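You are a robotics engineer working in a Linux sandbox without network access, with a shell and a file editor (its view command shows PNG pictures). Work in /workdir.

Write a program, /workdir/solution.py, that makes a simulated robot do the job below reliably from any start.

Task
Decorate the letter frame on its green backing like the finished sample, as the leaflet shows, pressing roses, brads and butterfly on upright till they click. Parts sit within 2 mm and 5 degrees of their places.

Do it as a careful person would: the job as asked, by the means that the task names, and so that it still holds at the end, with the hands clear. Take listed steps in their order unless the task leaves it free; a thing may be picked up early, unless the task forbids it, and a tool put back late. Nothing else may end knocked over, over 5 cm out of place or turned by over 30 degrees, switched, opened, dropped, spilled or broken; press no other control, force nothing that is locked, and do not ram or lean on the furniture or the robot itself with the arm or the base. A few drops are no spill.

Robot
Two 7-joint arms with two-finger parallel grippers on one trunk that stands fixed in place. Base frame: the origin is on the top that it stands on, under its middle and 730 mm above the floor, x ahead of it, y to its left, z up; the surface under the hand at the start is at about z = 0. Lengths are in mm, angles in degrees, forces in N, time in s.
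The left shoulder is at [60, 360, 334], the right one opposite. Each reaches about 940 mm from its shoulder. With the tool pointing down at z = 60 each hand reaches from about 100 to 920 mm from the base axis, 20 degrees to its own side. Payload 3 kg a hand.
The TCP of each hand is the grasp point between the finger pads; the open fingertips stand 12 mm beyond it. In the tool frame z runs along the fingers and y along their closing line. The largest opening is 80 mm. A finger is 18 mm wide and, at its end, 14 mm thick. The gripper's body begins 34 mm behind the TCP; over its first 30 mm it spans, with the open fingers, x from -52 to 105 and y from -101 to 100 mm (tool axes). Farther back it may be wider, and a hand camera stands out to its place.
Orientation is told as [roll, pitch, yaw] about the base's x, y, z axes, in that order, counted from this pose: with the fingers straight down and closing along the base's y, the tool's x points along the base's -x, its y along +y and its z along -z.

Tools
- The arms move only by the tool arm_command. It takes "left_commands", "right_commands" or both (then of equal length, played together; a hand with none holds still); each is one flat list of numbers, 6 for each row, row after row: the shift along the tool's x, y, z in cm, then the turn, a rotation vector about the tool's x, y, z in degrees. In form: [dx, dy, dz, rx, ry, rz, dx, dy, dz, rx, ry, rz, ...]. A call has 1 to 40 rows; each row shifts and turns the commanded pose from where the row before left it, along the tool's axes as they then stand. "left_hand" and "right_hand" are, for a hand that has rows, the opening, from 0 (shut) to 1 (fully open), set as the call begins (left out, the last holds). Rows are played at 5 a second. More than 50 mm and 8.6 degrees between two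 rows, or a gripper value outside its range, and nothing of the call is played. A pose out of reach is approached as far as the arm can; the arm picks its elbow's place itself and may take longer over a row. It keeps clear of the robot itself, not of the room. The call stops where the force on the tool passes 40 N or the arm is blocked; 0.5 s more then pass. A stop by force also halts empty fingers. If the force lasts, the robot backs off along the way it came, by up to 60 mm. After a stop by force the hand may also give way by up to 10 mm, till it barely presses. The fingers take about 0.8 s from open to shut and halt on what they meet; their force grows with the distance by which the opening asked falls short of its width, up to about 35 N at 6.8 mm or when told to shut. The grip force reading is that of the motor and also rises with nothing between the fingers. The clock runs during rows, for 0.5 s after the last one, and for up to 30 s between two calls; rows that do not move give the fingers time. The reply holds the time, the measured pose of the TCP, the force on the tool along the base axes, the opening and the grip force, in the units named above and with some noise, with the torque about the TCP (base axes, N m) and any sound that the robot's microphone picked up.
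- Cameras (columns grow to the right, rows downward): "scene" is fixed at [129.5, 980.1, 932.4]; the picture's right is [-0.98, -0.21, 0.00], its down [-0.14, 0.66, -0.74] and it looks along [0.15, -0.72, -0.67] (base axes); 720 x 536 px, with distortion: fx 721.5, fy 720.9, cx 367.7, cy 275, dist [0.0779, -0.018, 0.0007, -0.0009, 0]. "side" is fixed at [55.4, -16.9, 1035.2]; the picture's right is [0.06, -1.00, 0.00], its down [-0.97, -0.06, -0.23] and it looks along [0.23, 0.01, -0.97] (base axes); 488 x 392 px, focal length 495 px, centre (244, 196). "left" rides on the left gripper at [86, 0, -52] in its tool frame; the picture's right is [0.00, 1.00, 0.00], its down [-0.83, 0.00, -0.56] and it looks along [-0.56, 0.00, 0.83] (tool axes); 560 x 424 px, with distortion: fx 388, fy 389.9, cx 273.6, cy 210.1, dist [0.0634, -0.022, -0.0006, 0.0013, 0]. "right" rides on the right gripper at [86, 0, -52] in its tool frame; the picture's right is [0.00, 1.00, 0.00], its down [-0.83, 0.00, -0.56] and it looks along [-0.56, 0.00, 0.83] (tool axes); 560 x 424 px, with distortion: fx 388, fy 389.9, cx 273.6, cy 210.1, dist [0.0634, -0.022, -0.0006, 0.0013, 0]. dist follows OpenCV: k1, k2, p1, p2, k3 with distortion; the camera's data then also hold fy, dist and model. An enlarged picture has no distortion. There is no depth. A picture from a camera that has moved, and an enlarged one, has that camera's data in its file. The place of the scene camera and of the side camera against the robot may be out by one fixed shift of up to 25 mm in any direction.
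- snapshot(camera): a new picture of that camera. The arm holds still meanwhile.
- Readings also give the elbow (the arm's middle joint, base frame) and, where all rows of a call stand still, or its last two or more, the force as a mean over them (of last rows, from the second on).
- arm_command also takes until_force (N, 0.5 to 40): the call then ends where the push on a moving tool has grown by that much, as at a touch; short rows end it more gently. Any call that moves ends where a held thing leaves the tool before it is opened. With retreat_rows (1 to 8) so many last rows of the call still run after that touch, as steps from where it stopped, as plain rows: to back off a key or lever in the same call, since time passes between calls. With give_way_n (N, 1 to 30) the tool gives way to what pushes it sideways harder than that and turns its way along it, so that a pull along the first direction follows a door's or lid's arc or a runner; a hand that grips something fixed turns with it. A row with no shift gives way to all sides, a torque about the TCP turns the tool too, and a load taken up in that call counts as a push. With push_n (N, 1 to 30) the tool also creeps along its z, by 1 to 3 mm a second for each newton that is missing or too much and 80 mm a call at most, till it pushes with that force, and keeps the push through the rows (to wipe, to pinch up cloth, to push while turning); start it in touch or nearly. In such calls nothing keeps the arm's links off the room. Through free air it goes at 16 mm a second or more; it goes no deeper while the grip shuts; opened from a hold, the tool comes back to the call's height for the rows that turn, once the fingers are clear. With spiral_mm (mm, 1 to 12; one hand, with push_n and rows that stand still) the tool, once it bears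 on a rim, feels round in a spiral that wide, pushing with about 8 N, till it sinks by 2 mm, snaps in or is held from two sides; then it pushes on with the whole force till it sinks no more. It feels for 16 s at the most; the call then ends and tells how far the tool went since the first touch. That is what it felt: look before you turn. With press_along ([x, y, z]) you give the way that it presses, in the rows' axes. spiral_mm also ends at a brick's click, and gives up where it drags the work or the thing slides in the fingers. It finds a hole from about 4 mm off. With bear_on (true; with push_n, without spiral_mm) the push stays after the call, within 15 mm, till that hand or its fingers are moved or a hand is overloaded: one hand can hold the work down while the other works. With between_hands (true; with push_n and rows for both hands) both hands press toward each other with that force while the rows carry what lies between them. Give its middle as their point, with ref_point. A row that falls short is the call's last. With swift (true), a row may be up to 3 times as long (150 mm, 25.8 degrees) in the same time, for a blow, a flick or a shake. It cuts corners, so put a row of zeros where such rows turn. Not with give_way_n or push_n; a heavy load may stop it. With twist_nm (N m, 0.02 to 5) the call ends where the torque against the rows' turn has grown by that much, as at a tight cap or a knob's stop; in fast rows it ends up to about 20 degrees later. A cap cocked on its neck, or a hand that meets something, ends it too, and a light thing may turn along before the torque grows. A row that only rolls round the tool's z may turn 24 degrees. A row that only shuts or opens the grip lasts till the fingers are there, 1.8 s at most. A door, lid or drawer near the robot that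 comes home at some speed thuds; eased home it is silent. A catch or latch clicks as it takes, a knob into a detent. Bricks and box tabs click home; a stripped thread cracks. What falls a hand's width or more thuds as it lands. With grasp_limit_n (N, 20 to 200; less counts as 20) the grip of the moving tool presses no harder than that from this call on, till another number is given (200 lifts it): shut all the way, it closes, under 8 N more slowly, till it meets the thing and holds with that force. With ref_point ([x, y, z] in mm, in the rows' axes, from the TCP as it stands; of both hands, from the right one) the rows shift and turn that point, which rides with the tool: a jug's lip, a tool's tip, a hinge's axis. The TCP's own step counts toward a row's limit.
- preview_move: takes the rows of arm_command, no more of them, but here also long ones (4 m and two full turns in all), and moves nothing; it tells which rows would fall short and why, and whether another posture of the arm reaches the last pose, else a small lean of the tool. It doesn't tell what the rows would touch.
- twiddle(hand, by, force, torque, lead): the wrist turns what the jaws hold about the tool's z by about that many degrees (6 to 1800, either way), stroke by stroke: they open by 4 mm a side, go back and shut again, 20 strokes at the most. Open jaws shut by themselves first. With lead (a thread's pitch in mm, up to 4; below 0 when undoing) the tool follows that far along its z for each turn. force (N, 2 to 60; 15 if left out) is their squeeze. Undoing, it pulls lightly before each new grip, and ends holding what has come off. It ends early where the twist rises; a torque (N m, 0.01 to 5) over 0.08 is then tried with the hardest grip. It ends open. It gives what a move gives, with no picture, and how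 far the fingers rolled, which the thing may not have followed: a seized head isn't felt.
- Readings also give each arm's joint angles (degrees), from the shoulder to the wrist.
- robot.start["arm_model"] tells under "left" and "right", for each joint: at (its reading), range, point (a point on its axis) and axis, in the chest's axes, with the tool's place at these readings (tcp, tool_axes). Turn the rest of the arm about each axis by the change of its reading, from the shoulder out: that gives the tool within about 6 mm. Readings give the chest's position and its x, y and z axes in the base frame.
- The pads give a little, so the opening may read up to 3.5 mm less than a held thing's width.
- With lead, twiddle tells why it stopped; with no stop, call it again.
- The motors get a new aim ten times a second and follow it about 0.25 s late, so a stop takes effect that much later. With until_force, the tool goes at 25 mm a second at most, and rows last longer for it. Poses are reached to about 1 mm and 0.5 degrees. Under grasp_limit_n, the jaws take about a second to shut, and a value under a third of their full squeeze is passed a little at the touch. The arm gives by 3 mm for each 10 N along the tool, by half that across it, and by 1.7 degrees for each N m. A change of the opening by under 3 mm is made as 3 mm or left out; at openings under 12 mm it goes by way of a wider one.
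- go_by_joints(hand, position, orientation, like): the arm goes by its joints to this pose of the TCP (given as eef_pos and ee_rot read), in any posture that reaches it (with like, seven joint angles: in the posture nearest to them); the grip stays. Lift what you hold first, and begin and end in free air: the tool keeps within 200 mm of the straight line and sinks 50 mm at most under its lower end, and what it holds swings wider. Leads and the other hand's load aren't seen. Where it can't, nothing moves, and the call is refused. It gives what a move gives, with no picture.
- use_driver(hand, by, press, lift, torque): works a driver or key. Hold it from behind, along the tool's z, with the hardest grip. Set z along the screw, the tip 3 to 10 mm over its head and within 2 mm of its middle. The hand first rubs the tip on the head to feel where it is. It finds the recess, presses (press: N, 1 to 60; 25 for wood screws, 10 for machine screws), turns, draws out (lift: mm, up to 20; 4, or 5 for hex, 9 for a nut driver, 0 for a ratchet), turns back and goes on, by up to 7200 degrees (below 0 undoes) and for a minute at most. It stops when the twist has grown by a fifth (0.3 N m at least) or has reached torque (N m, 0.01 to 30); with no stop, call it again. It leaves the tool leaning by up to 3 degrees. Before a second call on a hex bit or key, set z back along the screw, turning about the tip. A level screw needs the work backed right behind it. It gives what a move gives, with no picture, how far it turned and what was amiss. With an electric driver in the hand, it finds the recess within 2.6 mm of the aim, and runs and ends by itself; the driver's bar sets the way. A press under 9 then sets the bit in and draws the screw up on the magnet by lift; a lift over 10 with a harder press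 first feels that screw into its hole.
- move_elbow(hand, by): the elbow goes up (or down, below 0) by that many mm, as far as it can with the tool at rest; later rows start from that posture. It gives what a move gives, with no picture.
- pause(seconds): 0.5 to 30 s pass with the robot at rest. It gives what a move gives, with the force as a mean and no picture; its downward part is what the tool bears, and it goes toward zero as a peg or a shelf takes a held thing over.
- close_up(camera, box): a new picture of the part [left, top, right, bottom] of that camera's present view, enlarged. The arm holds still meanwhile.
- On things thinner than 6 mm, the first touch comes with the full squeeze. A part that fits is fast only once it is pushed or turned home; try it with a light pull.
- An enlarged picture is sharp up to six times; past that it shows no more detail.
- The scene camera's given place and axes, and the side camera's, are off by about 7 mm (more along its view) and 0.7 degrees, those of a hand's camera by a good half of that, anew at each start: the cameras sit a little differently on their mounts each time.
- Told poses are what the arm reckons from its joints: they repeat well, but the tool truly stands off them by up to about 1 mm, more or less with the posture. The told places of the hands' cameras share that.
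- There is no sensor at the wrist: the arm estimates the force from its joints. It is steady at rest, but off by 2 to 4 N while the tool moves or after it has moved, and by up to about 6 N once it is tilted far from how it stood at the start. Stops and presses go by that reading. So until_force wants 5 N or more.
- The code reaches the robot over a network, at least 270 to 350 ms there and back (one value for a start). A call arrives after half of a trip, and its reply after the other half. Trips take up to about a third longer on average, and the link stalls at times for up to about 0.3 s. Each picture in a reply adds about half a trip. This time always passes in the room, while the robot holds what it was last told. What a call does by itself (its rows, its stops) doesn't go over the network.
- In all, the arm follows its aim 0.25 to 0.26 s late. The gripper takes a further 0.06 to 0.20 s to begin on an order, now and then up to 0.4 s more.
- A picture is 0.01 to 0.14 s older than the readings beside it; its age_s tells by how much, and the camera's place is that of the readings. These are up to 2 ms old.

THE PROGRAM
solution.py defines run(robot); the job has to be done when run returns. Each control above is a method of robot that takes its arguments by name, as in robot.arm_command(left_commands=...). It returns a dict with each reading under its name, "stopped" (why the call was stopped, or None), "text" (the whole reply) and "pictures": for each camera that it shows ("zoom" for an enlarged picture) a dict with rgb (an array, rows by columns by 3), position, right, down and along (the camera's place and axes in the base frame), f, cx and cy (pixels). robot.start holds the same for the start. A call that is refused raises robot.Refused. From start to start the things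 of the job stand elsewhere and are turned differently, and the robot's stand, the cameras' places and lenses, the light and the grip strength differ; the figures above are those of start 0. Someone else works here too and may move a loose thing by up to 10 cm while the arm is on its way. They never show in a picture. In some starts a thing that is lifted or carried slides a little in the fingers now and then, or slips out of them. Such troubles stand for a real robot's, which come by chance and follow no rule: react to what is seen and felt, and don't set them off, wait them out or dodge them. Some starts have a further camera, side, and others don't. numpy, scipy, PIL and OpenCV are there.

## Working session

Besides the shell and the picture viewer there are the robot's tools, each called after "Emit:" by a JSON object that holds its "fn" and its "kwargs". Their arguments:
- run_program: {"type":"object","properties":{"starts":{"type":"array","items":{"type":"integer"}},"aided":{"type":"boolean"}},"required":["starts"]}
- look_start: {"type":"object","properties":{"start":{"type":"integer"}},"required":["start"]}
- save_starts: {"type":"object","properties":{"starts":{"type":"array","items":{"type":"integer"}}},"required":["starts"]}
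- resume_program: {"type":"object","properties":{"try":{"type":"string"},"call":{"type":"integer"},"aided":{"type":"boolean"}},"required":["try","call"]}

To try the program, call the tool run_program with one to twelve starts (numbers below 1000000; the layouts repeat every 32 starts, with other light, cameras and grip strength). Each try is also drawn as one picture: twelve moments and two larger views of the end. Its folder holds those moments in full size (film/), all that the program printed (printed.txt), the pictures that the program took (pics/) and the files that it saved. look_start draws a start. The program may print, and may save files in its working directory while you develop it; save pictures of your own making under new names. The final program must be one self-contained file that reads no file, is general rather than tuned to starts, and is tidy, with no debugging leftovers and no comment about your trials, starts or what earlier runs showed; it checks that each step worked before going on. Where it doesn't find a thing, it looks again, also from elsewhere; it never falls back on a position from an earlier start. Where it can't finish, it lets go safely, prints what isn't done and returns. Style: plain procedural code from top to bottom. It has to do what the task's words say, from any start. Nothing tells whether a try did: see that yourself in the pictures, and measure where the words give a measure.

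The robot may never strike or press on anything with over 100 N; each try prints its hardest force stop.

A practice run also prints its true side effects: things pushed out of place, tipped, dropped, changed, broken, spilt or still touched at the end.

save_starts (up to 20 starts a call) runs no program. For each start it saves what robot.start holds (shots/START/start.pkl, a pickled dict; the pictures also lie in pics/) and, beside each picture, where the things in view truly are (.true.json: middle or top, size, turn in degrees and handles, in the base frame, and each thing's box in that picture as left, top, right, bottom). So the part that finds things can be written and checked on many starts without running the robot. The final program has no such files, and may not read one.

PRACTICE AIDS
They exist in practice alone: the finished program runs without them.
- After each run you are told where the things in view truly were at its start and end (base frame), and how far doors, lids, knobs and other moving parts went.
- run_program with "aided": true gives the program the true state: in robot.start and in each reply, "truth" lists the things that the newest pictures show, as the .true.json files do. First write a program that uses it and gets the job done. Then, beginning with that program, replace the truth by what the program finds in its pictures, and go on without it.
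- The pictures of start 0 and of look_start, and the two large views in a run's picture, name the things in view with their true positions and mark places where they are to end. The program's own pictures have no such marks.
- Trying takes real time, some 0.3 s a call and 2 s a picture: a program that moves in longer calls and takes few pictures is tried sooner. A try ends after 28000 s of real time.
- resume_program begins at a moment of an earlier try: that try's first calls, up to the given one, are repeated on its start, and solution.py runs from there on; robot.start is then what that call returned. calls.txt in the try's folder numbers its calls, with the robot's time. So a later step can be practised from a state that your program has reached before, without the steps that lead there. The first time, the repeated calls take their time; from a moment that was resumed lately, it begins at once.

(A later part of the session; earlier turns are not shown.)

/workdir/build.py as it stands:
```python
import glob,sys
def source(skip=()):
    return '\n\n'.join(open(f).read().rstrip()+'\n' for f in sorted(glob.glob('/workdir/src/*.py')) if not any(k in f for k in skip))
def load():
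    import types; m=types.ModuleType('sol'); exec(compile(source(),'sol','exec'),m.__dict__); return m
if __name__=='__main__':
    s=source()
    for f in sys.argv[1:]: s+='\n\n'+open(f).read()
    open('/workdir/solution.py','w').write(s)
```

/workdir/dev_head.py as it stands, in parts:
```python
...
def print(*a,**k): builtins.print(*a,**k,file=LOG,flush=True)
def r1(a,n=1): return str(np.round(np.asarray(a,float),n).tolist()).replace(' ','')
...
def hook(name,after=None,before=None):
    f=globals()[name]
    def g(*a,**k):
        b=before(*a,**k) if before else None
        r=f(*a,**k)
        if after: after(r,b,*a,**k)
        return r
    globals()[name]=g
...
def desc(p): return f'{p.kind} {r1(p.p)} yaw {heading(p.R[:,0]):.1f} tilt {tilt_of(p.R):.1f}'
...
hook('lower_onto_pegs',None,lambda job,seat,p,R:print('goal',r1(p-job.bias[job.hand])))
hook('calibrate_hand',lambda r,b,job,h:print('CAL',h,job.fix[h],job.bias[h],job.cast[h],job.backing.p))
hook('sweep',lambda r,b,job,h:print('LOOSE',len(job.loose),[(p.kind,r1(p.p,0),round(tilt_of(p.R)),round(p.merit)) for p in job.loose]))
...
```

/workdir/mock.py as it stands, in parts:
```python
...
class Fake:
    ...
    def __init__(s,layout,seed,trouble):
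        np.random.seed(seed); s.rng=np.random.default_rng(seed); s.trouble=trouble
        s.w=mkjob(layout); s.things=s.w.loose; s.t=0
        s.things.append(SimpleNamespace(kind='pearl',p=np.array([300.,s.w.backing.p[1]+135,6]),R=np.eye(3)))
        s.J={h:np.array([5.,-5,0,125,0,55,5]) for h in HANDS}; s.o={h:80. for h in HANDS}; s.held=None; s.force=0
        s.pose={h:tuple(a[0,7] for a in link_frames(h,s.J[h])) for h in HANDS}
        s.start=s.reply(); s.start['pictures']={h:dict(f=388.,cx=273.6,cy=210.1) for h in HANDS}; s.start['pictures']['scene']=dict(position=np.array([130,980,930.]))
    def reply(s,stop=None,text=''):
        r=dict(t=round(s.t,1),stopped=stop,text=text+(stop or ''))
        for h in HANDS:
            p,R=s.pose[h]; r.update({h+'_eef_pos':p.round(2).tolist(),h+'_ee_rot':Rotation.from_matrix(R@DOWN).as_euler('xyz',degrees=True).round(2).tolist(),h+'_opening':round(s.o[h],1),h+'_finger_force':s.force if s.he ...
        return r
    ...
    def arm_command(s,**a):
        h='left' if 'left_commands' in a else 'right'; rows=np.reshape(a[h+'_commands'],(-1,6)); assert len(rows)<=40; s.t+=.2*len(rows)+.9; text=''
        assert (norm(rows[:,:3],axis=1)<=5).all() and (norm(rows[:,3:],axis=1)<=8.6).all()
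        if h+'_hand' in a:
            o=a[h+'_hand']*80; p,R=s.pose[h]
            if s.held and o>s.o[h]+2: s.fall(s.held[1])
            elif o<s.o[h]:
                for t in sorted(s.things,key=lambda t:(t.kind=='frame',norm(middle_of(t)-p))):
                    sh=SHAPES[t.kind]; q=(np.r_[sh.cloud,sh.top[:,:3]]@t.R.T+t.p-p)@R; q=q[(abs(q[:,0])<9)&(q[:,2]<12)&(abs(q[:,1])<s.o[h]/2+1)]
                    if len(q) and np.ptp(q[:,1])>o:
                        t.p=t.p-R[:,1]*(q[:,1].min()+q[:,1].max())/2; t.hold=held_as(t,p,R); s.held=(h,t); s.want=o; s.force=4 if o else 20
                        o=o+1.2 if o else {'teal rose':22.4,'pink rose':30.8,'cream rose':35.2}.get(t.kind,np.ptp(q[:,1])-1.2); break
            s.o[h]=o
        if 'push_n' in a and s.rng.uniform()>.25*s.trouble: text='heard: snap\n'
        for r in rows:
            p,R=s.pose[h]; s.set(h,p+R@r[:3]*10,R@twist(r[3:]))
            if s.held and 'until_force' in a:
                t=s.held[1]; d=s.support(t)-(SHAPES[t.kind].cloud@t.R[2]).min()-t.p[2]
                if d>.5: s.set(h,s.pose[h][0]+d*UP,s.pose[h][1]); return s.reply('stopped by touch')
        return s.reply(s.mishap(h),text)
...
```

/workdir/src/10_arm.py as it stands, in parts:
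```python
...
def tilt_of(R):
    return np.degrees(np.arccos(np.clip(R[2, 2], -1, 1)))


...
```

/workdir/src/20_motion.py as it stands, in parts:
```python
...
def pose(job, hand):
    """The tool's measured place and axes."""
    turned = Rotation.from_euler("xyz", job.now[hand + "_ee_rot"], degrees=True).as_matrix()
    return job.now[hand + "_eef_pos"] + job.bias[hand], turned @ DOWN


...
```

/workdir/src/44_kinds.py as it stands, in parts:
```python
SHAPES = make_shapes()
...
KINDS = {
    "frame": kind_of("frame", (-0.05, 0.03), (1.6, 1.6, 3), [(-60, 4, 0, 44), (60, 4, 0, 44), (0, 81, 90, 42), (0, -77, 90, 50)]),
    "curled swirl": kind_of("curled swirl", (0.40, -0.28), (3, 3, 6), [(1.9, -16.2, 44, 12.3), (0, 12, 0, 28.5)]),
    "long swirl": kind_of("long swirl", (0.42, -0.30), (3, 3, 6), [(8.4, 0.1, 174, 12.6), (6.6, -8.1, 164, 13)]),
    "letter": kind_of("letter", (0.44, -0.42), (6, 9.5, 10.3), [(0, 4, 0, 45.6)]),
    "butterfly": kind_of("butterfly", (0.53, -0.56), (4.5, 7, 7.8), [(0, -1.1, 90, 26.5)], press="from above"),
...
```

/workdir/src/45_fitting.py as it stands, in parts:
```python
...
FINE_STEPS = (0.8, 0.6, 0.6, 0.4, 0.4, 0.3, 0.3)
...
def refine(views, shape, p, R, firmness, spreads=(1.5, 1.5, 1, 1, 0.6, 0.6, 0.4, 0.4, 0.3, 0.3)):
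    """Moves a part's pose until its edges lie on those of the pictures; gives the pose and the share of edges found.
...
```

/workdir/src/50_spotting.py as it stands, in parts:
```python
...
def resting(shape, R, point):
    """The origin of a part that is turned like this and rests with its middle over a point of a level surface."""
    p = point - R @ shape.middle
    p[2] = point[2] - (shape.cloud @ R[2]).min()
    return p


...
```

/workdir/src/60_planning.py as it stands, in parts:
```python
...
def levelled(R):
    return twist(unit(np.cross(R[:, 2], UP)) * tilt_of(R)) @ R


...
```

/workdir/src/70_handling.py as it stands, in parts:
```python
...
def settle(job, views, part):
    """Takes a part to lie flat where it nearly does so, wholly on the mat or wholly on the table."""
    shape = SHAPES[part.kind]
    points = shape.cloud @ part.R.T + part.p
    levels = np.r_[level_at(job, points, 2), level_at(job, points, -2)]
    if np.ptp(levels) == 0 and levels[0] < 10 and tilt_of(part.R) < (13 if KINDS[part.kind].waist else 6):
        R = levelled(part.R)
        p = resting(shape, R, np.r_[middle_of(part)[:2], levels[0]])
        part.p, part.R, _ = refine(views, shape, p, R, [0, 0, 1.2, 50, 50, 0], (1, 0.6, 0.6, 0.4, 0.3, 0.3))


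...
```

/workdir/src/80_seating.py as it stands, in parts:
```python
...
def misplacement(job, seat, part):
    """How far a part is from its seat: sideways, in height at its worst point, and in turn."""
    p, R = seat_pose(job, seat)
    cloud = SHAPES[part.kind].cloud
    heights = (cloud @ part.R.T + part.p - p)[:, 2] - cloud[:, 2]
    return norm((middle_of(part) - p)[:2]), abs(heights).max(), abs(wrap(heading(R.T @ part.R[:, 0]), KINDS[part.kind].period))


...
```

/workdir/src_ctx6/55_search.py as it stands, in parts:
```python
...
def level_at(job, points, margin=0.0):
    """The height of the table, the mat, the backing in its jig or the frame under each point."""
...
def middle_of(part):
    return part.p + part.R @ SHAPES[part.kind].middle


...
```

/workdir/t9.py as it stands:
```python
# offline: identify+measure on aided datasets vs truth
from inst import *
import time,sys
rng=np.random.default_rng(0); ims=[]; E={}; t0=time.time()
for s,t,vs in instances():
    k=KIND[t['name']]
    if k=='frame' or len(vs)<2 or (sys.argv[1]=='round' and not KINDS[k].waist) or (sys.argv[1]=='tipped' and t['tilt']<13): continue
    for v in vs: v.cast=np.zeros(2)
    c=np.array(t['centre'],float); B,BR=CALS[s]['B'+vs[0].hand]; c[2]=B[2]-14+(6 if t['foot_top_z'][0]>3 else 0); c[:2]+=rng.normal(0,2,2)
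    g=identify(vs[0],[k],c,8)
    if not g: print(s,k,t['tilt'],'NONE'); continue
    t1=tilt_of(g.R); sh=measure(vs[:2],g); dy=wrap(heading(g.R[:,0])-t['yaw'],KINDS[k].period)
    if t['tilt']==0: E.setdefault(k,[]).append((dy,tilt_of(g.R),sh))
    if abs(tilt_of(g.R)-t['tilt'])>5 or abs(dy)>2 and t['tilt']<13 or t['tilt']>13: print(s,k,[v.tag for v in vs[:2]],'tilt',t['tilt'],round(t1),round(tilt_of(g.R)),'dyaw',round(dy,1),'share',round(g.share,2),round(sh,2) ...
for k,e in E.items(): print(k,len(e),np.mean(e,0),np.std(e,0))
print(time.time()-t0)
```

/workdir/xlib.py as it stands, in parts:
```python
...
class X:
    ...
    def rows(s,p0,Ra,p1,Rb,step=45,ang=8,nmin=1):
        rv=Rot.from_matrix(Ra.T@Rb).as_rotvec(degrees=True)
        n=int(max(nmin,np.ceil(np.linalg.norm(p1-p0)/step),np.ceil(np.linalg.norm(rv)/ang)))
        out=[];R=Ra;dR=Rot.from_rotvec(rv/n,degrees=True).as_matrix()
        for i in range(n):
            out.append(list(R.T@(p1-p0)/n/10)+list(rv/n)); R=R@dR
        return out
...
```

```bash
cd /workdir && python3 - <<'E'
def sub(f,a,b,n=1):
    s=open(f).read(); assert s.count(a)>=1,(f,a); assert n==0 or s.count(a)==n,(f,a,s.count(a)); open(f,'w').write(s.replace(a,b))
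sub('src/70_handling.py','''    """Takes a part to lie flat where it nearly does so, wholly on the mat or wholly on the table."""
    shape = SHAPES[part.kind]
    points = shape.cloud @ part.R.T + part.p
    levels = np.r_[level_at(job, points, 2), level_at(job, points, -2)]
    if np.ptp(levels) == 0 and levels[0] < 10 and tilt_of(part.R) < (13 if KINDS[part.kind].waist else 6):
        R = levelled(part.R)
        p = resting(shape, R, np.r_[middle_of(part)[:2], levels[0]])
        part.p, part.R, _ = refine(views, shape, p, R, [0, 0, 1.2, 50, 50, 0], (1, 0.6, 0.6, 0.4, 0.3, 0.3))
''','''    """Takes a part to lie flat where it nearly does so, unless it may be bridging the mat's edge."""
    shape = SHAPES[part.kind]
    points = shape.cloud @ part.R.T + part.p
    levels = np.r_[level_at(job, points, 2), level_at(job, points, -2)]
    even = np.ptp(levels) == 0
    if levels.max() < 10 and tilt_of(part.R) < (13 if KINDS[part.kind].waist else 6 * even):
        R = levelled(part.R)
        p = resting(shape, R, np.r_[middle_of(part)[:2], levels[0]]) if even else middle_of(part) - R @ shape.middle
        part.p, part.R, _ = refine(views, shape, p, R, [0, 0, 1.2 if even else 0.1, 50, 50, 0], FINE_STEPS)
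''')
f='mock.py'
sub(f,"""        if 'push_n' in a and s.rng.uniform()>.25*s.trouble: text='heard: snap\\n'
""","""        if len(rows)>2 and not rows[-2:].any() and 0<rows[:,2].sum()<.31 and 'until_force' not in a and s.pose[h][0][2]<80:
            s.deep+=rows[:,2].sum()*10; s.ease=1
            return s.reply(None,'heard: snap\\n' if s.rng.uniform()>.6+.1*s.trouble else '')
        if s.deep and s.ease: s.deep=0; return s.reply()
""")
sub(f,"h+'_wrist_force':[0,0,0]","h+'_wrist_force':[0,0,3*s.deep]")
sub(f,"s.things=s.w.loose; s.t=0","s.things=s.w.loose; s.t=0; s.deep=0")
sub(f,"o=a[h+'_hand']*80; p,R=s.pose[h]","o=a[h+'_hand']*80; p,R=s.pose[h]")
sub(f,"o=o+1.2 if o else {'teal rose':22.4,'pink rose':30.8,'cream rose':35.2}.get(t.kind,np.ptp(q[:,1])-1.2); break","o=o+1.2 if t.kind in('collar','cream rose') else {'teal rose':22.4,'pink rose':30.8}.get(t.kind,np.ptp(q[:,1])-1.2); break")
sub('dev_head.py',"""hook('calibrate_hand'""","""hook('inspect',lambda r,b,job,seat,part:print('inspect',desc(part),f's{part.share:.2f}',r1(misplacement(job,seat,part)),'clicked' if job.clicked else ''))
hook('calibrate_hand'""")
E
python3 build.py dev_head.py; (OMP_NUM_THREADS=1 python3 mock.py 6 1 0 > /tmp/m6.txt 2>&1 &); OMP_NUM_THREADS=1 python3 mock.py 10 2 1 > /tmp/m10.txt 2>&1; sleep 15; for l in 6 10; do cat /tmp/m$l.txt | tail -5; grep 'SEAT\|Setback\|MOCK\|Error\|place\.\|Not done' /tmp/mock$l/log.txt | cut -c1-150; done
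```

```text
SEAT frame [0.0,0.0,0.0] t 110.6 real 19 cpu 19 call 87 OK [0.0,0.0,0.0] yaw -0.1 tilt 0.0 [0.0,0.0,0.1] s0.88 
SEAT curled swirl [-65.0,70.0,8.0] t 155.3 real 22 cpu 22 call 114 OK [0.0,0.0,0.0] yaw 0.1 tilt 0.0 [0.0,0.0,0.1] s0.87 
SEAT long swirl [65.0,-60.0,8.0] t 219.1 real 26 cpu 26 call 158 OK [0.0,0.0,0.0] yaw 0.1 tilt 0.0 [0.0,0.0,0.1] s0.85 
SEAT letter [0.0,0.0,0.0] t 252.5 real 28 cpu 28 call 180 OK [0.0,0.0,0.0] yaw 0.1 tilt 0.0 [0.0,0.0,0.1] s0.79 
SEAT butterfly [0.0,81.0,8.0] t 329.4 real 32 cpu 33 call 229 OK [0.0,0.0,0.0] yaw 0.0 tilt 0.0 [0.0,0.0,0.0] s0.80 
SEAT collar [60.0,40.0,8.0] t 399.7 real 37 cpu 37 call 272 OK [0.0,0.0,0.0] yaw -0.0 tilt 0.0 [0.0,0.0,0.0] s0.88 
SEAT collar [-60.0,-26.0,8.0] t 430.8 real 39 cpu 39 call 293 OK [0.0,0.0,0.0] yaw -0.1 tilt 0.0 [0.0,0.0,0.1] s0.87 
SEAT pearl [70.0,78.0,8.0] t 469.3 real 42 cpu 42 call 318 OK [0.0,0.0,0.0] yaw -0.0 tilt 0.0 [0.0,0.0,0.0] s0.98 
SEAT pearl [47.0,89.0,8.0] t 503.4 real 45 cpu 45 call 341 OK [0.0,0.0,0.0] yaw -0.0 tilt 0.0 [0.0,0.0,0.0] s0.98 
SEAT brass brad [-20.0,-75.0,8.0] t 548.6 real 46 cpu 46 call 369 OK [0.0,0.0,0.0] yaw 0.2 tilt 0.0 [0.0,0.0,0.2] s0.95 
SEAT steel brad [4.0,-75.0,8.0] t 591.7 real 48 cpu 48 call 396 OK [0.0,0.0,0.0] yaw -0.3 tilt 0.0 [0.0,0.0,0.3] s0.93 
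SEAT steel brad [28.0,-75.0,8.0] t 632.1 real 50 cpu 50 call 422 OK [0.0,0.0,0.0] yaw -0.4 tilt 0.0 [0.0,0.0,0.4] s0.93 
SEAT teal rose [-62.0,21.0,8.0] t 709.8 real 54 cpu 54 call 469 OK [0.0,0.0,0.0] yaw 0.0 tilt 0.0 [0.0,0.0,0.0] s0.90 
SEAT teal rose [63.0,-5.0,8.0] t 779.8 real 58 cpu 58 call 513 OK [0.0,0.0,0.0] yaw 0.0 tilt 0.0 [0.0,0.0,0.0] s0.91 
SEAT teal rose [-55.0,-78.0,8.0] t 850.4 real 61 cpu 61 call 557 OK [0.0,0.0,0.0] yaw -0.0 tilt 0.0 [0.0,0.0,0.0] s0.90 
SEAT pink rose [60.0,40.0,16.0] t 922.5 real 65 cpu 65 call 602 OK [0.0,0.0,0.0] yaw 0.1 tilt 0.0 [0.0,0.0,0.1] s0.86 
SEAT cream rose [-60.0,-26.0,16.0] t 976.3 real 68 cpu 68 call 636 OK [0.0,0.0,0.0] yaw 0.0 tilt 0.0 [0.0,0.0,0.0] s0.85 
All parts are in place.
  MOCK moved long swirl
SEAT frame [0.0,0.0,0.0] t 104.8 real 20 cpu 20 call 87 OK [0.0,0.0,0.0] yaw 0.1 tilt 0.0 [0.0,0.0,0.1] s0.85 
  MOCK slide curled swirl
  MOCK drop curled swirl
Setback: the curled swirl has slipped out of the fingers
SEAT curled swirl [-65.0,70.0,8.0] t 168.3 real 24 cpu 24 call 128 OK [0.0,0.0,0.0] yaw 0.3 tilt 0.0 [0.0,0.0,0.3] s0.87 
  MOCK drop long swirl
Setback: the long swirl has slipped out of the fingers
Setback: the long swirl is not where it was seen
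Setback: the long swirl is not where it was seen
Setback: the long swirl is not where it was seen
Setback: the long swirl is not where it was seen
Setback: the long swirl is not where it was seen
Setback: the long swirl is not where it was seen
Setback: the long swirl is not where it was seen
Setback: the long swirl is not where it was seen
Setback: the long swirl is not where it was seen
Setback: the long swirl is not where it was seen
Setback: the long swirl is not where it was seen
SEAT long swirl [65.0,-60.0,8.0] t 416.7 real 68 cpu 67 call 335 MISSING 
SEAT letter [0.0,0.0,0.0] t 447.8 real 70 cpu 69 call 356 OK [0.0,0.0,0.0] yaw 0.0 tilt 0.0 [0.0,0.0,0.0] s0.79 
  MOCK moved butterfly
SEAT butterfly [0.0,81.0,8.0] t 511.8 real 73 cpu 72 call 397 OK [0.0,0.0,0.0] yaw 0.1 tilt 0.0 [0.0,0.0,0.1] s0.80 
  MOCK slide collar
  MOCK moved teal rose
SEAT collar [60.0,40.0,8.0] t 577.7 real 78 cpu 77 call 438 OK [0.0,0.0,0.0] yaw -0.1 tilt 0.0 [0.0,0.0,0.1] s0.88 
SEAT collar [-60.0,-26.0,8.0] t 611.3 real 80 cpu 79 call 460 OK [0.0,0.0,0.0] yaw 0.1 tilt 0.0 [0.0,0.0,0.1] s0.88 
SEAT pearl [70.0,78.0,8.0] t 645.0 real 82 cpu 81 call 483 OK [0.0,0.0,0.0] yaw -0.2 tilt 0.0 [0.0,0.0,0.2] s0.98 
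SEAT pearl [47.0,89.0,8.0] t 706.9 real 86 cpu 85 call 522 OK [0.0,0.0,0.0] yaw -0.4 tilt 0.0 [0.0,0.0,0.4] s0.98 
SEAT brass brad [-20.0,-75.0,8.0] t 747.5 real 88 cpu 87 call 548 OK [0.0,0.0,0.0] yaw -0.2 tilt 0.0 [0.0,0.0,0.2] s0.95 
SEAT steel brad [4.0,-75.0,8.0] t 802.7 real 90 cpu 89 call 584 OK [0.0,0.0,0.0] yaw 0.3 tilt 0.0 [0.0,0.0,0.3] s0.93 
  MOCK slide steel brad
Setback: the steel brad has slid in the fingers
SEAT steel brad [28.0,-75.0,8.0] t 887.9 real 94 cpu 93 call 638 OK [0.0,0.0,0.0] yaw -0.4 tilt 0.0 [0.0,0.0,0.4] s0.93 
  MOCK drop teal rose
Setback: the teal rose has slipped out of the fingers
  MOCK slide teal rose
  MOCK slide teal rose
Setback: the teal rose has slid in the fingers
SEAT teal rose [-62.0,21.0,8.0] t 1022.1 real 101 cpu 100 call 722 OK [0.0,0.0,0.0] yaw 0.1 tilt 0.0 [0.0,0.0,0.1] s0.90 
  MOCK slide teal rose
Setback: the teal rose has slid in the fingers
SEAT teal rose [63.0,-5.0,8.0] t 1101.4 real 105 cpu 104 call 774 OK [0.0,0.0,0.0] yaw -0.0 tilt 0.0 [0.0,0.0,0.0] s0.91 
SEAT teal rose [-55.0,-78.0,8.0] t 1139.3 real 106 cpu 105 call 799 OK [0.0,0.0,0.0] yaw -0.0 tilt 0.0 [0.0,0.0,0.0] s0.90 
SEAT pink rose [60.0,40.0,16.0] t 1178.0 real 108 cpu 107 call 824 OK [0.0,0.0,0.0] yaw -0.0 tilt 0.0 [0.0,0.0,0.0] s0.86 
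  MOCK slide cream rose
SEAT cream rose [-60.0,-26.0,16.0] t 1254.5 real 112 cpu 111 call 873 OK [0.0,0.0,0.0] yaw -0.2 tilt 0.0 [0.0,0.0,0.2] s0.84 
  MOCK slide long swirl
SEAT long swirl [65.0,-60.0,8.0] t 1305.3 real 117 cpu 116 call 909 OK [0.0,0.0,0.0] yaw -0.6 tilt 0.0 [0.0,0.0,0.6] s0.85 
All parts are in place.
```

```bash
cd /workdir && awk '/MOCK drop long/{f=1} f' /tmp/mock10/log.txt | grep -v '^  \[' | head -24 | cut -c1-170; echo; grep '^plan' /tmp/mock6/log.txt | awk '{k=$2$3; if(k!=p || $NF!=q) print; p=k; q=$NF}' | cut -c1-120 | head -40
```

```text
  MOCK drop long swirl
Setback: the long swirl has slipped out of the fingers
ident 57 1 [453.0,-90.0,14.0] None
ident 58 1 [248.0,-90.0,14.0] None
ident 59 1 [451.0,79.0,14.0] long swirl [412.1,58.6,14.0] yaw 135.3 tilt 2.8 m14 s0.45 o0.20
ident 60 1 [420.0,57.0,22.0] None
ident 61 1 [455.0,78.0,14.0] long swirl [412.4,59.2,13.9] yaw 134.6 tilt 3.7 m14 s0.45 o0.20
ident 65 1 [453.0,77.0,14.0] long swirl [413.6,59.6,14.2] yaw 127.6 tilt 17.6 m42 s0.55 o0.12
plan long swirl right [416.8,53.6,31.3] yaw 142 lean 28 w 63.6 cost 31.1 STAGE
ident 66 1 [415.0,59.0,22.0] None
ident 66 11 [415.0,59.0,22.0] None
Setback: the long swirl is not where it was seen
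ident 68 1 [422.0,54.0,22.0] long swirl [413.0,55.8,22.1] yaw 125.4 tilt 18.6 m26 s0.44 o0.12
ident 69 1 [453.0,77.0,14.0] long swirl [416.1,56.9,14.2] yaw 119.8 tilt 22.4 m29 s0.48 o0.16
ident 70 1 [450.0,74.0,22.0] long swirl [413.0,55.8,21.9] yaw 126.4 tilt 14.7 m25 s0.44 o0.12
ident 71 1 [456.0,79.0,14.0] long swirl [413.7,55.3,14.0] yaw 128.3 tilt 9.5 m44 s0.55 o0.08
plan long swirl right [413.1,52.6,33.2] yaw 163 lean 37 w 57.3 cost 37.6 STAGE
ident 72 1 [415.0,55.0,22.0] None
ident 72 11 [415.0,55.0,22.0] None
Setback: the long swirl is not where it was seen
ident 74 1 [450.0,75.0,22.0] long swirl [412.9,55.5,21.9] yaw 128.6 tilt 11.1 m25 s0.43 o0.12
ident 75 1 [453.0,79.0,14.0] long swirl [416.2,55.4,14.0] yaw 128.9 tilt 12.3 m32 s0.47 o0.12
ident 76 1 [449.0,73.0,22.0] long swirl [416.8,55.8,21.8] yaw 128.7 tilt 16.9 m27 s0.44 o0.12
ident 77 1 [452.0,-86.0,22.0] None

plan frame right [384.6,159.4,24.5] yaw -7 lean 0 w 42 cost 1.3 direct
plan curled swirl left [378.8,-344.6,21.3] yaw 171 lean 0 w 28.5 cost 2.3 direct
plan long swirl right [426.7,-431.8,21.1] yaw -16 lean 0 w 12.6 cost 7.5 direct
plan letter right [418.9,-270.2,28.0] yaw -8 lean -1 w 45.6 cost 1.1 direct
plan butterfly right [184.2,254.6,25.8] yaw -8 lean 45 w 26.5 cost 18.6 STAGE
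plan butterfly right [244.0,195.7,27.0] yaw 0 lean 0 w 26.5 cost 7.9 direct
plan collar right [230.6,-386.0,23.0] yaw -35 lean 45 w 48.5 cost 19.2 STAGE
plan collar left [352.8,-342.7,20.8] yaw -42 lean 0 w 48.5 cost 2.2 direct
plan pearl left [299.9,29.2,22.0] yaw -137 lean 4 w 14 cost 3.9 direct
plan brass brad right [156.1,95.1,16.2] yaw 6 lean 0 w 17.8 cost 5.7 direct
plan steel brad left [173.5,35.1,22.2] yaw -24 lean -3 w 17.8 cost 4.7 direct
plan teal rose right [219.8,-480.5,24.1] yaw -64 lean 45 w 23.6 cost 21.1 STAGE
plan teal rose left [290.9,-374.9,24.6] yaw -90 lean 0 w 23.6 cost 2.4 direct
plan teal rose left [221.7,-305.5,24.5] yaw -119 lean -22 w 23.6 cost 14.8 STAGE
plan teal rose left [290.0,-299.8,24.7] yaw -120 lean 0 w 23.6 cost 1.2 direct
plan teal rose left [162.0,-226.7,21.6] yaw 60 lean 45 w 23.6 cost 20.0 STAGE
plan teal rose left [290.2,-299.7,25.2] yaw -75 lean 0 w 23.6 cost 1.4 direct
plan pink rose left [284.1,-461.8,24.4] yaw -85 lean -23 w 32 cost 19.2 STAGE
plan pink rose left [305.0,-359.4,25.4] yaw -45 lean 0 w 32 cost 1.2 direct
plan cream rose right [353.6,-449.3,25.9] yaw -69 lean 1 w 36.4 cost 5.7 direct
```

```bash
cd /workdir
(OMP_NUM_THREADS=1 python3 t7.py 0 16 > /tmp/t7a.txt 2>&1 &); OMP_NUM_THREADS=1 python3 t7.py 16 32 > /tmp/t7b.txt 2>&1; sleep 10; cat /tmp/t7a.txt /tmp/t7b.txt | awk '/FAIL|staged/ || $(NF-3)>28'; wc -l /tmp/t7?.txt
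```

```text
0 curled swirl [197.0, -359.0, 6.0] r 137 tilt 11 r cost 30 lean 54 stage
1 teal rose [162.0, -264.0, 8.0] r 138 tilt 64 r cost 29 lean 45 stage
3 long swirl [470.0, -372.0, 6.0] r 410 tilt 9 r cost 29 lean 0 stage
5 steel brad [163.0, -29.0, 6.0] r 343 tilt 40 l cost 29 lean 0 stage
7 pearl [511.0, 75.0, 15.0] r 532 tilt 167 l cost 102 lean -11 stage
13 pearl [149.0, 15.0, 13.0] r 353 tilt 137 l cost 55 lean -11 stage
15 curled swirl [168.0, -283.0, 6.0] r 131 tilt 25 l cost 33 lean 45 stage
staged 76 time 0.3044791854918003 2.229031801223755
16 butterfly [182.0, 331.0, 6.0] r 125 tilt 0 l cost 29 lean 54 stage
17 steel brad [209.0, 314.0, 4.0] r 155 tilt 24 r cost 66 lean -11 stage
18 steel brad [155.0, 280.0, 0.0] r 122 tilt 0 l cost 77 lean 54 stage
21 steel brad [237.0, 458.0, 5.0] r 205 tilt 34 l cost 29 lean 54 stage
23 cream rose [160.0, -244.0, 4.0] r 150 tilt 38 l cost 31 lean 45 stage
24 steel brad [140.0, -9.0, 11.0] r 356 tilt 180 l cost 59 lean 45 stage
28 cream rose [159.0, -207.0, 4.0] r 180 tilt 38 l cost 29 lean 25 stage
31 pearl [128.0, 17.0, 8.0] r 347 tilt 98 l cost 33 lean 45 stage
staged 66 time 0.2741231806576252 1.9899218082427979
  72 /tmp/t7a.txt
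  64 /tmp/t7b.txt
 136 total
```

```bash
cd /workdir && python3 build.py dev_head.py
```

```text
(no output)
```

Emit:
{"fn": "run_program", "kwargs": {"starts": [74,96,70,101,71,77,81,82]}}

```text
start 74: the program ran to its end; ended at 1028 s after 625 calls; force stops 0; side effects: none; picture: runs/020_start74/film.png
truly, at the start (base frame, mm): crackled frame middle [408.0, 335.0, 17.0], turned 0.0 degrees; dotted letter middle [418.0, -170.0, 13.0], turned -98.0 degrees; curled swirl middle [461.0, -252.0, 11.0], turned 69.0 degrees; long swirl middle [377.0, -353.0, 9.0], turned -24.0 degrees; leaf collar middle [252.0, 130.0, 10.0], turned 96.0 degrees; leaf collar middle [195.0, -293.0, 10.0], turned 102.0 degrees; cream frame rose middle [161.0, -198.0, 12.0], turned -28.0 degrees; pink frame rose middle [183.0, -14.0, 16.0], turned 42.0 degrees; teal frame rose middle [250.0, -128.0, 15.0], turned -60.0 degrees; teal frame rose middle [172.0, -143.0, 15.0], turned -93.0 degrees; teal frame rose middle [383.0, -261.0, 15.0], turned 24.0 degrees; bronze butterfly middle [259.0, 339.0, 13.0], turned 72.0 degrees; brass letter brad middle [230.0, 229.0, 12.0], turned -121.0 degrees; steel letter brad middle [381.0, 170.0, 12.0], turned 132.0 degrees; steel letter brad middle [187.0, 46.0, 12.0], turned -105.0 degrees; pearl brad middle [192.0, -96.0, 14.0], turned -140.0 degrees
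truly, at the end (base frame, mm): crackled frame middle [350.0, -4.0, 25.0], turned -90.0 degrees; dotted letter middle [353.0, -4.0, 21.0], turned -90.0 degrees; curled swirl middle [420.0, 58.0, 27.0], turned -90.0 degrees; long swirl middle [289.0, -67.0, 27.0], turned -89.0 degrees; leaf collar middle [323.0, 57.0, 26.0], turned 126.0 degrees; leaf collar middle [388.0, -65.0, 26.0], turned -162.0 degrees; cream frame rose middle [324.0, 56.0, 41.0], turned -91.0 degrees; pink frame rose middle [390.0, -64.0, 40.0], turned -90.0 degrees; teal frame rose middle [345.0, -67.0, 31.0], turned -90.0 degrees; teal frame rose middle [272.0, 50.0, 31.0], turned -90.0 degrees; teal frame rose middle [371.0, 58.0, 31.0], turned -90.0 degrees; bronze butterfly middle [431.0, -4.0, 29.0], turned -91.0 degrees; brass letter brad middle [275.0, 15.0, 28.0], turned -90.0 degrees; steel letter brad middle [275.0, -33.0, 28.0], turned -91.0 degrees; steel letter brad middle [275.0, -9.0, 28.0], turned -91.0 degrees; pearl brad middle [439.0, -51.0, 30.0], turned 161.0 degrees

start 96: the program ran to its end; ended at 381 s after 215 calls; force stops 0; side effects: none; picture: runs/020_start96/film.png
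truly, at the start (base frame, mm): crackled frame middle [427.0, 317.0, 17.0], turned -84.0 degrees; dotted letter middle [441.0, -171.0, 13.0], turned -102.0 degrees; curled swirl middle [195.0, -358.0, 8.0], turned 145.0 degrees; long swirl middle [442.0, -316.0, 11.0], turned 174.0 degrees; leaf collar middle [339.0, -172.0, 10.0], turned 120.0 degrees; leaf collar middle [365.0, -267.0, 10.0], turned -165.0 degrees; cream frame rose middle [343.0, -358.0, 16.0], turned 39.0 degrees; pink frame rose middle [275.0, -325.0, 16.0], turned -90.0 degrees; teal frame rose middle [213.0, -116.0, 15.0], turned 83.0 degrees; teal frame rose middle [268.0, -154.0, 15.0], turned -15.0 degrees; teal frame rose middle [157.0, -256.0, 9.0], turned 135.0 degrees; bronze butterfly middle [333.0, 165.0, 13.0], turned 80.0 degrees; brass letter brad middle [292.0, 273.0, 12.0], turned 157.0 degrees; steel letter brad middle [258.0, 118.0, 12.0], turned 174.0 degrees; steel letter brad middle [160.0, 29.0, 6.0], turned -63.0 degrees; pearl brad middle [231.0, 176.0, 14.0], turned -19.0 degrees
truly, at the end (base frame, mm): crackled frame middle [350.0, -5.0, 25.0], turned -90.0 degrees; dotted letter middle [441.0, -170.0, 13.0], turned -102.0 degrees; curled swirl middle [163.0, -340.0, 9.0], turned -128.0 degrees; long swirl middle [441.0, -316.0, 11.0], turned 174.0 degrees; leaf collar middle [339.0, -171.0, 10.0], turned 120.0 degrees; leaf collar middle [365.0, -266.0, 10.0], turned -165.0 degrees; cream frame rose middle [343.0, -357.0, 16.0], turned 39.0 degrees; pink frame rose middle [275.0, -324.0, 16.0], turned -90.0 degrees; teal frame rose middle [213.0, -115.0, 15.0], turned 83.0 degrees; teal frame rose middle [268.0, -153.0, 15.0], turned -15.0 degrees; teal frame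 rose middle [157.0, -256.0, 9.0], turned 135.0 degrees; bronze butterfly middle [333.0, 166.0, 13.0], turned 80.0 degrees; brass letter brad middle [292.0, 274.0, 12.0], turned 157.0 degrees; steel letter brad middle [258.0, 119.0, 12.0], turned 174.0 degrees; steel letter brad middle [160.0, 29.0, 6.0], turned -63.0 degrees; pearl brad middle [231.0, 177.0, 14.0], turned -19.0 degrees
^
  File "solution.py", line 1881, in run
    fill(job, seat)
    ~~~~^^^^^^^^^^^
  File "solution.py", line 1916, in g
    r=f(*a,**k)
  File "solution.py", line 1850, in fill
    recover(job)
    ~~~~~~~^^^^^
  File "solution.py", line 1915, in g
    b=before(*a,**k) if before else None
      ~~~~~~^^^^^^^^
  File "solution.py", line 1966, in a_recover
    if DEV.setbacks>DEV.most or job.now['t']>DEV.longest: raise KeyboardInterrupt('too many setbacks')
                                                          ^^^^^^^^^^^^^^^^^^^^^^^^^^^^^^^^^^^^^^^^^^^^
KeyboardInterrupt: too many setbacks

start 70: the program ran to its end; ended at 1184 s after 713 calls; force stops 0; side effects: none; picture: runs/020_start70/film.png
truly, at the start (base frame, mm): crackled frame middle [395.0, 239.0, 17.0], turned 173.0 degrees; dotted letter middle [418.0, -270.0, 13.0], turned -98.0 degrees; curled swirl middle [391.0, -344.0, 11.0], turned 81.0 degrees; long swirl middle [428.0, -421.0, 11.0], turned -100.0 degrees; leaf collar middle [287.0, -263.0, 10.0], turned -60.0 degrees; leaf collar middle [225.0, -388.0, 10.0], turned -161.0 degrees; cream frame rose middle [354.0, -449.0, 16.0], turned -144.0 degrees; pink frame rose middle [284.0, -461.0, 16.0], turned -55.0 degrees; teal frame rose middle [218.0, -479.0, 9.0], turned -89.0 degrees; teal frame rose middle [159.0, -232.0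, 11.0], turned 59.0 degrees; teal frame rose middle [222.0, -305.0, 15.0], turned -179.0 degrees; bronze butterfly middle [182.0, 253.0, 13.0], turned 172.0 degrees; brass letter brad middle [156.0, 95.0, 6.0], turned -171.0 degrees; steel letter brad middle [174.0, 35.0, 12.0], turned -7.0 degrees; steel letter brad middle [176.0, 132.0, 12.0], turned -143.0 degrees; pearl brad middle [186.0, -128.0, 14.0], turned 78.0 degrees
truly, at the end (base frame, mm): crackled frame middle [349.0, -106.0, 25.0], turned -90.0 degrees; dotted letter middle [352.0, -105.0, 21.0], turned -90.0 degrees; curled swirl middle [419.0, -43.0, 27.0], turned -91.0 degrees; long swirl middle [289.0, -168.0, 27.0], turned -90.0 degrees; leaf collar middle [391.0, -166.0, 26.0], turned -18.0 degrees; leaf collar middle [321.0, -46.0, 26.0], turned -163.0 degrees; cream frame rose middle [323.0, -45.0, 41.0], turned -90.0 degrees; pink frame rose middle [389.0, -166.0, 40.0], turned -90.0 degrees; teal frame rose middle [344.0, -169.0, 31.0], turned -92.0 degrees; teal frame rose middle [271.0, -50.0, 31.0], turned -90.0 degrees; teal frame rose middle [370.0, -44.0, 31.0], turned -90.0 degrees; bronze butterfly middle [431.0, -106.0, 29.0], turned -90.0 degrees; brass letter brad middle [274.0, -85.0, 28.0], turned -90.0 degrees; steel letter brad middle [274.0, -109.0, 28.0], turned -91.0 degrees; steel letter brad middle [274.0, -133.0, 28.0], turned -102.0 degrees; pearl brad middle [427.0, -176.0, 30.0], turned -161.0 degrees

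start 101: the program ran to its end; ended at 1163 s after 685 calls; force stops 0; side effects: none; picture: runs/020_start101/film.png
truly, at the start (base frame, mm): crackled frame middle [401.0, 289.0, 17.0], turned -176.0 degrees; dotted letter middle [435.0, -177.0, 13.0], turned 7.0 degrees; curled swirl middle [302.0, -250.0, 11.0], turned 48.0 degrees; long swirl middle [469.0, -328.0, 11.0], turned -36.0 degrees; leaf collar middle [349.0, -162.0, 10.0], turned -175.0 degrees; leaf collar middle [200.0, -87.0, 10.0], turned 178.0 degrees; cream frame rose middle [276.0, -137.0, 16.0], turned 62.0 degrees; pink frame rose middle [292.0, -354.0, 16.0], turned -76.0 degrees; teal frame rose middle [220.0, -155.0, 15.0], turned -90.0 degrees; teal frame rose middle [240.0, -319.0, 15.0], turned 94.0 degrees; teal frame rose middle [396.0, -381.0, 11.0], turned -24.0 degrees; bronze butterfly middle [213.0, 346.0, 13.0], turned -97.0 degrees; brass letter brad middle [179.0, -165.0, 12.0], turned -1.0 degrees; steel letter brad middle [164.0, -26.0, 10.0], turned -41.0 degrees; steel letter brad middle [343.0, 131.0, 12.0], turned -88.0 degrees; pearl brad middle [171.0, 19.0, 14.0], turned 63.0 degrees
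truly, at the end (base frame, mm): crackled frame middle [351.0, -6.0, 25.0], turned -90.0 degrees; dotted letter middle [354.0, -6.0, 21.0], turned -90.0 degrees; curled swirl middle [421.0, 56.0, 27.0], turned -90.0 degrees; long swirl middle [290.0, -68.0, 27.0], turned -90.0 degrees; leaf collar middle [389.0, -64.0, 26.0], turned 127.0 degrees; leaf collar middle [326.0, 56.0, 26.0], turned 54.0 degrees; cream frame rose middle [324.0, 54.0, 41.0], turned -89.0 degrees; pink frame rose middle [391.0, -66.0, 40.0], turned -90.0 degrees; teal frame rose middle [346.0, -69.0, 31.0], turned -90.0 degrees; teal frame rose middle [371.0, 56.0, 31.0], turned -90.0 degrees; teal frame rose middle [272.0, 49.0, 31.0], turned -90.0 degrees; bronze butterfly middle [432.0, -6.0, 29.0], turned -90.0 degrees; brass letter brad middle [276.0, 14.0, 28.0], turned -90.0 degrees; steel letter brad middle [276.0, -34.0, 28.0], turned -102.0 degrees; steel letter brad middle [276.0, -10.0, 28.0], turned -88.0 degrees; pearl brad middle [440.0, -53.0, 30.0], turned -34.0 degrees

start 71: the program ran to its end; ended at 1532 s after 1104 calls; force stops 0; side effects: none; picture: runs/020_start71/film.png
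truly, at the start (base frame, mm): crackled frame middle [365.0, 452.0, 17.0], turned -33.0 degrees; dotted letter middle [418.0, -70.0, 13.0], turned -98.0 degrees; curled swirl middle [436.0, -149.0, 11.0], turned -78.0 degrees; long swirl middle [395.0, -244.0, 11.0], turned 165.0 degrees; leaf collar middle [293.0, -80.0, 10.0], turned -25.0 degrees; leaf collar middle [312.0, -200.0, 10.0], turned 47.0 degrees; cream frame rose middle [213.0, -169.0, 16.0], turned 106.0 degrees; pink frame rose middle [159.0, -273.0, 10.0], turned 112.0 degrees; teal frame rose middle [179.0, 82.0, 15.0], turned 69.0 degrees; teal frame rose middle [183.0, 23.0, 15.0], turned -46.0 degrees; teal frame rose middle [156.0, -98.0, 10.0], turned -26.0 degrees; bronze butterfly middle [180.0, 448.0, 13.0], turned -179.0 degrees; brass letter brad middle [185.0, -23.0, 12.0], turned -32.0 degrees; steel letter brad middle [204.0, 293.0, 12.0], turned -53.0 degrees; steel letter brad middle [214.0, 189.0, 12.0], turned 52.0 degrees; pearl brad middle [512.0, 76.0, 8.0], turned -160.0 degrees
truly, at the end (base frame, mm): crackled frame middle [351.0, 95.0, 25.0], turned -90.0 degrees; dotted letter middle [353.0, 95.0, 21.0], turned -90.0 degrees; curled swirl middle [421.0, 158.0, 27.0], turned -90.0 degrees; long swirl middle [291.0, 32.0, 27.0], turned -90.0 degrees; leaf collar middle [326.0, 154.0, 26.0], turned -32.0 degrees; leaf collar middle [390.0, 38.0, 26.0], turned 126.0 degrees; cream frame rose middle [347.0, 156.0, 39.0], turned -92.0 degrees; pink frame rose middle [391.0, 35.0, 40.0], turned -90.0 degrees; teal frame rose middle [346.0, 32.0, 31.0], turned -90.0 degrees; teal frame rose middle [372.0, 157.0, 31.0], turned -92.0 degrees; teal frame rose middle [273.0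, 150.0, 31.0], turned -90.0 degrees; bronze butterfly middle [433.0, 95.0, 29.0], turned -90.0 degrees; brass letter brad middle [276.0, 115.0, 28.0], turned -90.0 degrees; steel letter brad middle [276.0, 67.0, 28.0], turned -92.0 degrees; steel letter brad middle [276.0, 91.0, 28.0], turned -90.0 degrees; pearl brad middle [429.0, 25.0, 30.0], turned -9.0 degrees

start 77: the program ran to its end; ended at 999 s after 793 calls; force stops 0; side effects: lf leaves0 broken; picture: runs/020_start77/film.png
truly, at the start (base frame, mm): crackled frame middle [370.0, 200.0, 17.0], turned -90.0 degrees; dotted letter middle [444.0, -392.0, 13.0], turned 130.0 degrees; curled swirl middle [158.0, -262.0, 8.0], turned 100.0 degrees; long swirl middle [187.0, -158.0, 11.0], turned 88.0 degrees; leaf collar middle [275.0, -379.0, 10.0], turned -65.0 degrees; leaf collar middle [440.0, -282.0, 10.0], turned 16.0 degrees; cream frame rose middle [347.0, -247.0, 16.0], turned -155.0 degrees; pink frame rose middle [155.0, -425.0, 10.0], turned 18.0 degrees; teal frame rose middle [456.0, -186.0, 15.0], turned 53.0 degrees; teal frame rose middle [171.0, 45.0, 15.0], turned -43.0 degrees; teal frame rose middle [196.0, -95.0, 15.0], turned 167.0 degrees; bronze butterfly middle [163.0, 192.0, 11.0], turned -58.0 degrees; brass letter brad middle [228.0, -254.0, 12.0], turned 152.0 degrees; steel letter brad middle [213.0, 82.0, 12.0], turned 80.0 degrees; steel letter brad middle [174.0, 100.0, 12.0], turned -8.0 degrees; pearl brad middle [147.0, 10.0, 8.0], turned -119.0 degrees
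truly, at the end (base frame, mm): crackled frame middle [349.0, -54.0, 25.0], turned -90.0 degrees; dotted letter middle [352.0, -54.0, 21.0], turned -90.0 degrees; curled swirl middle [419.0, 8.0, 27.0], turned -90.0 degrees; long swirl middle [288.0, -117.0, 27.0], turned -89.0 degrees; leaf collar middle [267.0, -380.0, 10.0], turned -57.0 degrees; leaf collar middle [391.0, -114.0, 26.0], turned -19.0 degrees; cream frame rose middle [347.0, -247.0, 16.0], turned -155.0 degrees; pink frame rose middle [155.0, -425.0, 10.0], turned 18.0 degrees; teal frame rose middle [456.0, -186.0, 15.0], turned 53.0 degrees; teal frame rose middle [171.0, 45.0, 15.0], turned -43.0 degrees; teal frame rose middle [196.0, -95.0, 15.0], turned 167.0 degrees; bronze butterfly middle [431.0, -54.0, 29.0], turned -90.0 degrees; brass letter brad middle [228.0, -254.0, 12.0], turned 152.0 degrees; steel letter brad middle [213.0, 82.0, 12.0], turned 80.0 degrees; steel letter brad middle [174.0, 100.0, 12.0], turned -8.0 degrees; pearl brad middle [147.0, 10.0, 8.0], turned -119.0 degrees
^
  File "solution.py", line 1881, in run
    fill(job, seat)
    ~~~~^^^^^^^^^^^
  File "solution.py", line 1916, in g
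    r=f(*a,**k)
  File "solution.py", line 1850, in fill
    recover(job)
    ~~~~~~~^^^^^
  File "solution.py", line 1915, in g
    b=before(*a,**k) if before else None
      ~~~~~~^^^^^^^^
  File "solution.py", line 1966, in a_recover
    if DEV.setbacks>DEV.most or job.now['t']>DEV.longest: raise KeyboardInterrupt('too many setbacks')
                                                          ^^^^^^^^^^^^^^^^^^^^^^^^^^^^^^^^^^^^^^^^^^^^
KeyboardInterrupt: too many setbacks

start 81: the program ran to its end; ended at 1194 s after 704 calls; force stops 0; side effects: none; picture: runs/020_start81/film.png
truly, at the start (base frame, mm): crackled frame middle [355.0, 269.0, 17.0], turned 168.0 degrees; dotted letter middle [418.0, -220.0, 13.0], turned -98.0 degrees; curled swirl middle [436.0, -299.0, 11.0], turned -78.0 degrees; long swirl middle [422.0, -387.0, 11.0], turned 80.0 degrees; leaf collar middle [292.0, -269.0, 10.0], turned 9.0 degrees; leaf collar middle [158.0, -134.0, 5.0], turned -159.0 degrees; cream frame rose middle [308.0, -178.0, 16.0], turned -99.0 degrees; pink frame rose middle [209.0, -398.0, 16.0], turned -64.0 degrees; teal frame rose middle [178.0, -306.0, 15.0], turned 151.0 degrees; teal frame rose middle [221.0, -186.0, 15.0], turned 149.0 degrees; teal frame rose middle [349.0, -335.0, 15.0], turned 71.0 degrees; bronze butterfly middle [185.0, 24.0, 13.0], turned 138.0 degrees; brass letter brad middle [200.0, 235.0, 12.0], turned 148.0 degrees; steel letter brad middle [207.0, 314.0, 8.0], turned 152.0 degrees; steel letter brad middle [159.0, 202.0, 6.0], turned 166.0 degrees; pearl brad middle [360.0, 70.0, 14.0], turned -86.0 degrees
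truly, at the end (base frame, mm): crackled frame middle [350.0, -56.0, 25.0], turned -90.0 degrees; dotted letter middle [353.0, -56.0, 21.0], turned -90.0 degrees; curled swirl middle [420.0, 6.0, 27.0], turned -90.0 degrees; long swirl middle [289.0, -118.0, 27.0], turned -90.0 degrees; leaf collar middle [391.0, -115.0, 26.0], turned 54.0 degrees; leaf collar middle [326.0, 4.0, 26.0], turned -18.0 degrees; cream frame rose middle [324.0, 4.0, 41.0], turned -91.0 degrees; pink frame rose middle [390.0, -116.0, 40.0], turned -90.0 degrees; teal frame rose middle [272.0, -1.0, 31.0], turned -90.0 degrees; teal frame rose middle [345.0, -119.0, 31.0], turned -90.0 degrees; teal frame rose middle [371.0, 6.0, 31.0], turned -90.0 degrees; bronze butterfly middle [432.0, -56.0, 29.0], turned -90.0 degrees; brass letter brad middle [275.0, -36.0, 28.0], turned -90.0 degrees; steel letter brad middle [275.0, -84.0, 28.0], turned -90.0 degrees; steel letter brad middle [275.0, -60.0, 28.0], turned -90.0 degrees; pearl brad middle [428.0, -126.0, 30.0], turned -144.0 degrees

start 82: the program ran to its end; ended at 953 s after 596 calls; force stops 0; side effects: lf leaves1 broken; picture: runs/020_start82/film.png
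truly, at the start (base frame, mm): crackled frame middle [370.0, 250.0, 17.0], turned -90.0 degrees; dotted letter middle [154.0, 55.0, 10.0], turned 107.0 degrees; curled swirl middle [405.0, -274.0, 11.0], turned -121.0 degrees; long swirl middle [421.0, -360.0, 9.0], turned -11.0 degrees; leaf collar middle [385.0, -171.0, 10.0], turned 176.0 degrees; leaf collar middle [311.0, -257.0, 10.0], turned -65.0 degrees; cream frame rose middle [172.0, -229.0, 16.0], turned 158.0 degrees; pink frame rose middle [208.0, -174.0, 16.0], turned 175.0 degrees; teal frame rose middle [480.0, -127.0, 15.0], turned -41.0 degrees; teal frame rose middle [190.0, -319.0, 15.0], turned -19.0 degrees; teal frame rose middle [214.0, -96.0, 15.0], turned -179.0 degrees; bronze butterfly middle [216.0, 303.0, 13.0], turned -76.0 degrees; brass letter brad middle [199.0, -49.0, 12.0], turned -39.0 degrees; steel letter brad middle [452.0, 123.0, 12.0], turned -110.0 degrees; steel letter brad middle [155.0, 280.0, 6.0], turned -149.0 degrees; pearl brad middle [229.0, 234.0, 14.0], turned 159.0 degrees
truly, at the end (base frame, mm): crackled frame middle [350.0, -6.0, 25.0], turned -90.0 degrees; dotted letter middle [354.0, -6.0, 21.0], turned -90.0 degrees; curled swirl middle [420.0, 56.0, 27.0], turned -90.0 degrees; long swirl middle [290.0, -68.0, 27.0], turned -89.0 degrees; leaf collar middle [323.0, 53.0, 26.0], turned -162.0 degrees; leaf collar middle [393.0, -67.0, 26.0], turned -18.0 degrees; cream frame rose middle [324.0, 54.0, 41.0], turned -89.0 degrees; pink frame rose middle [390.0, -66.0, 40.0], turned -90.0 degrees; teal frame rose middle [345.0, -69.0, 31.0], turned -90.0 degrees; teal frame rose middle [371.0, 56.0, 31.0], turned -90.0 degrees; teal frame rose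 middle [272.0, 49.0, 31.0], turned -90.0 degrees; bronze butterfly middle [432.0, -6.0, 29.0], turned -90.0 degrees; brass letter brad middle [275.0, 14.0, 28.0], turned -90.0 degrees; steel letter brad middle [275.0, -34.0, 28.0], turned -90.0 degrees; steel letter brad middle [275.0, -10.0, 28.0], turned -92.0 degrees; pearl brad middle [439.0, -53.0, 30.0], turned 103.0 degrees
```

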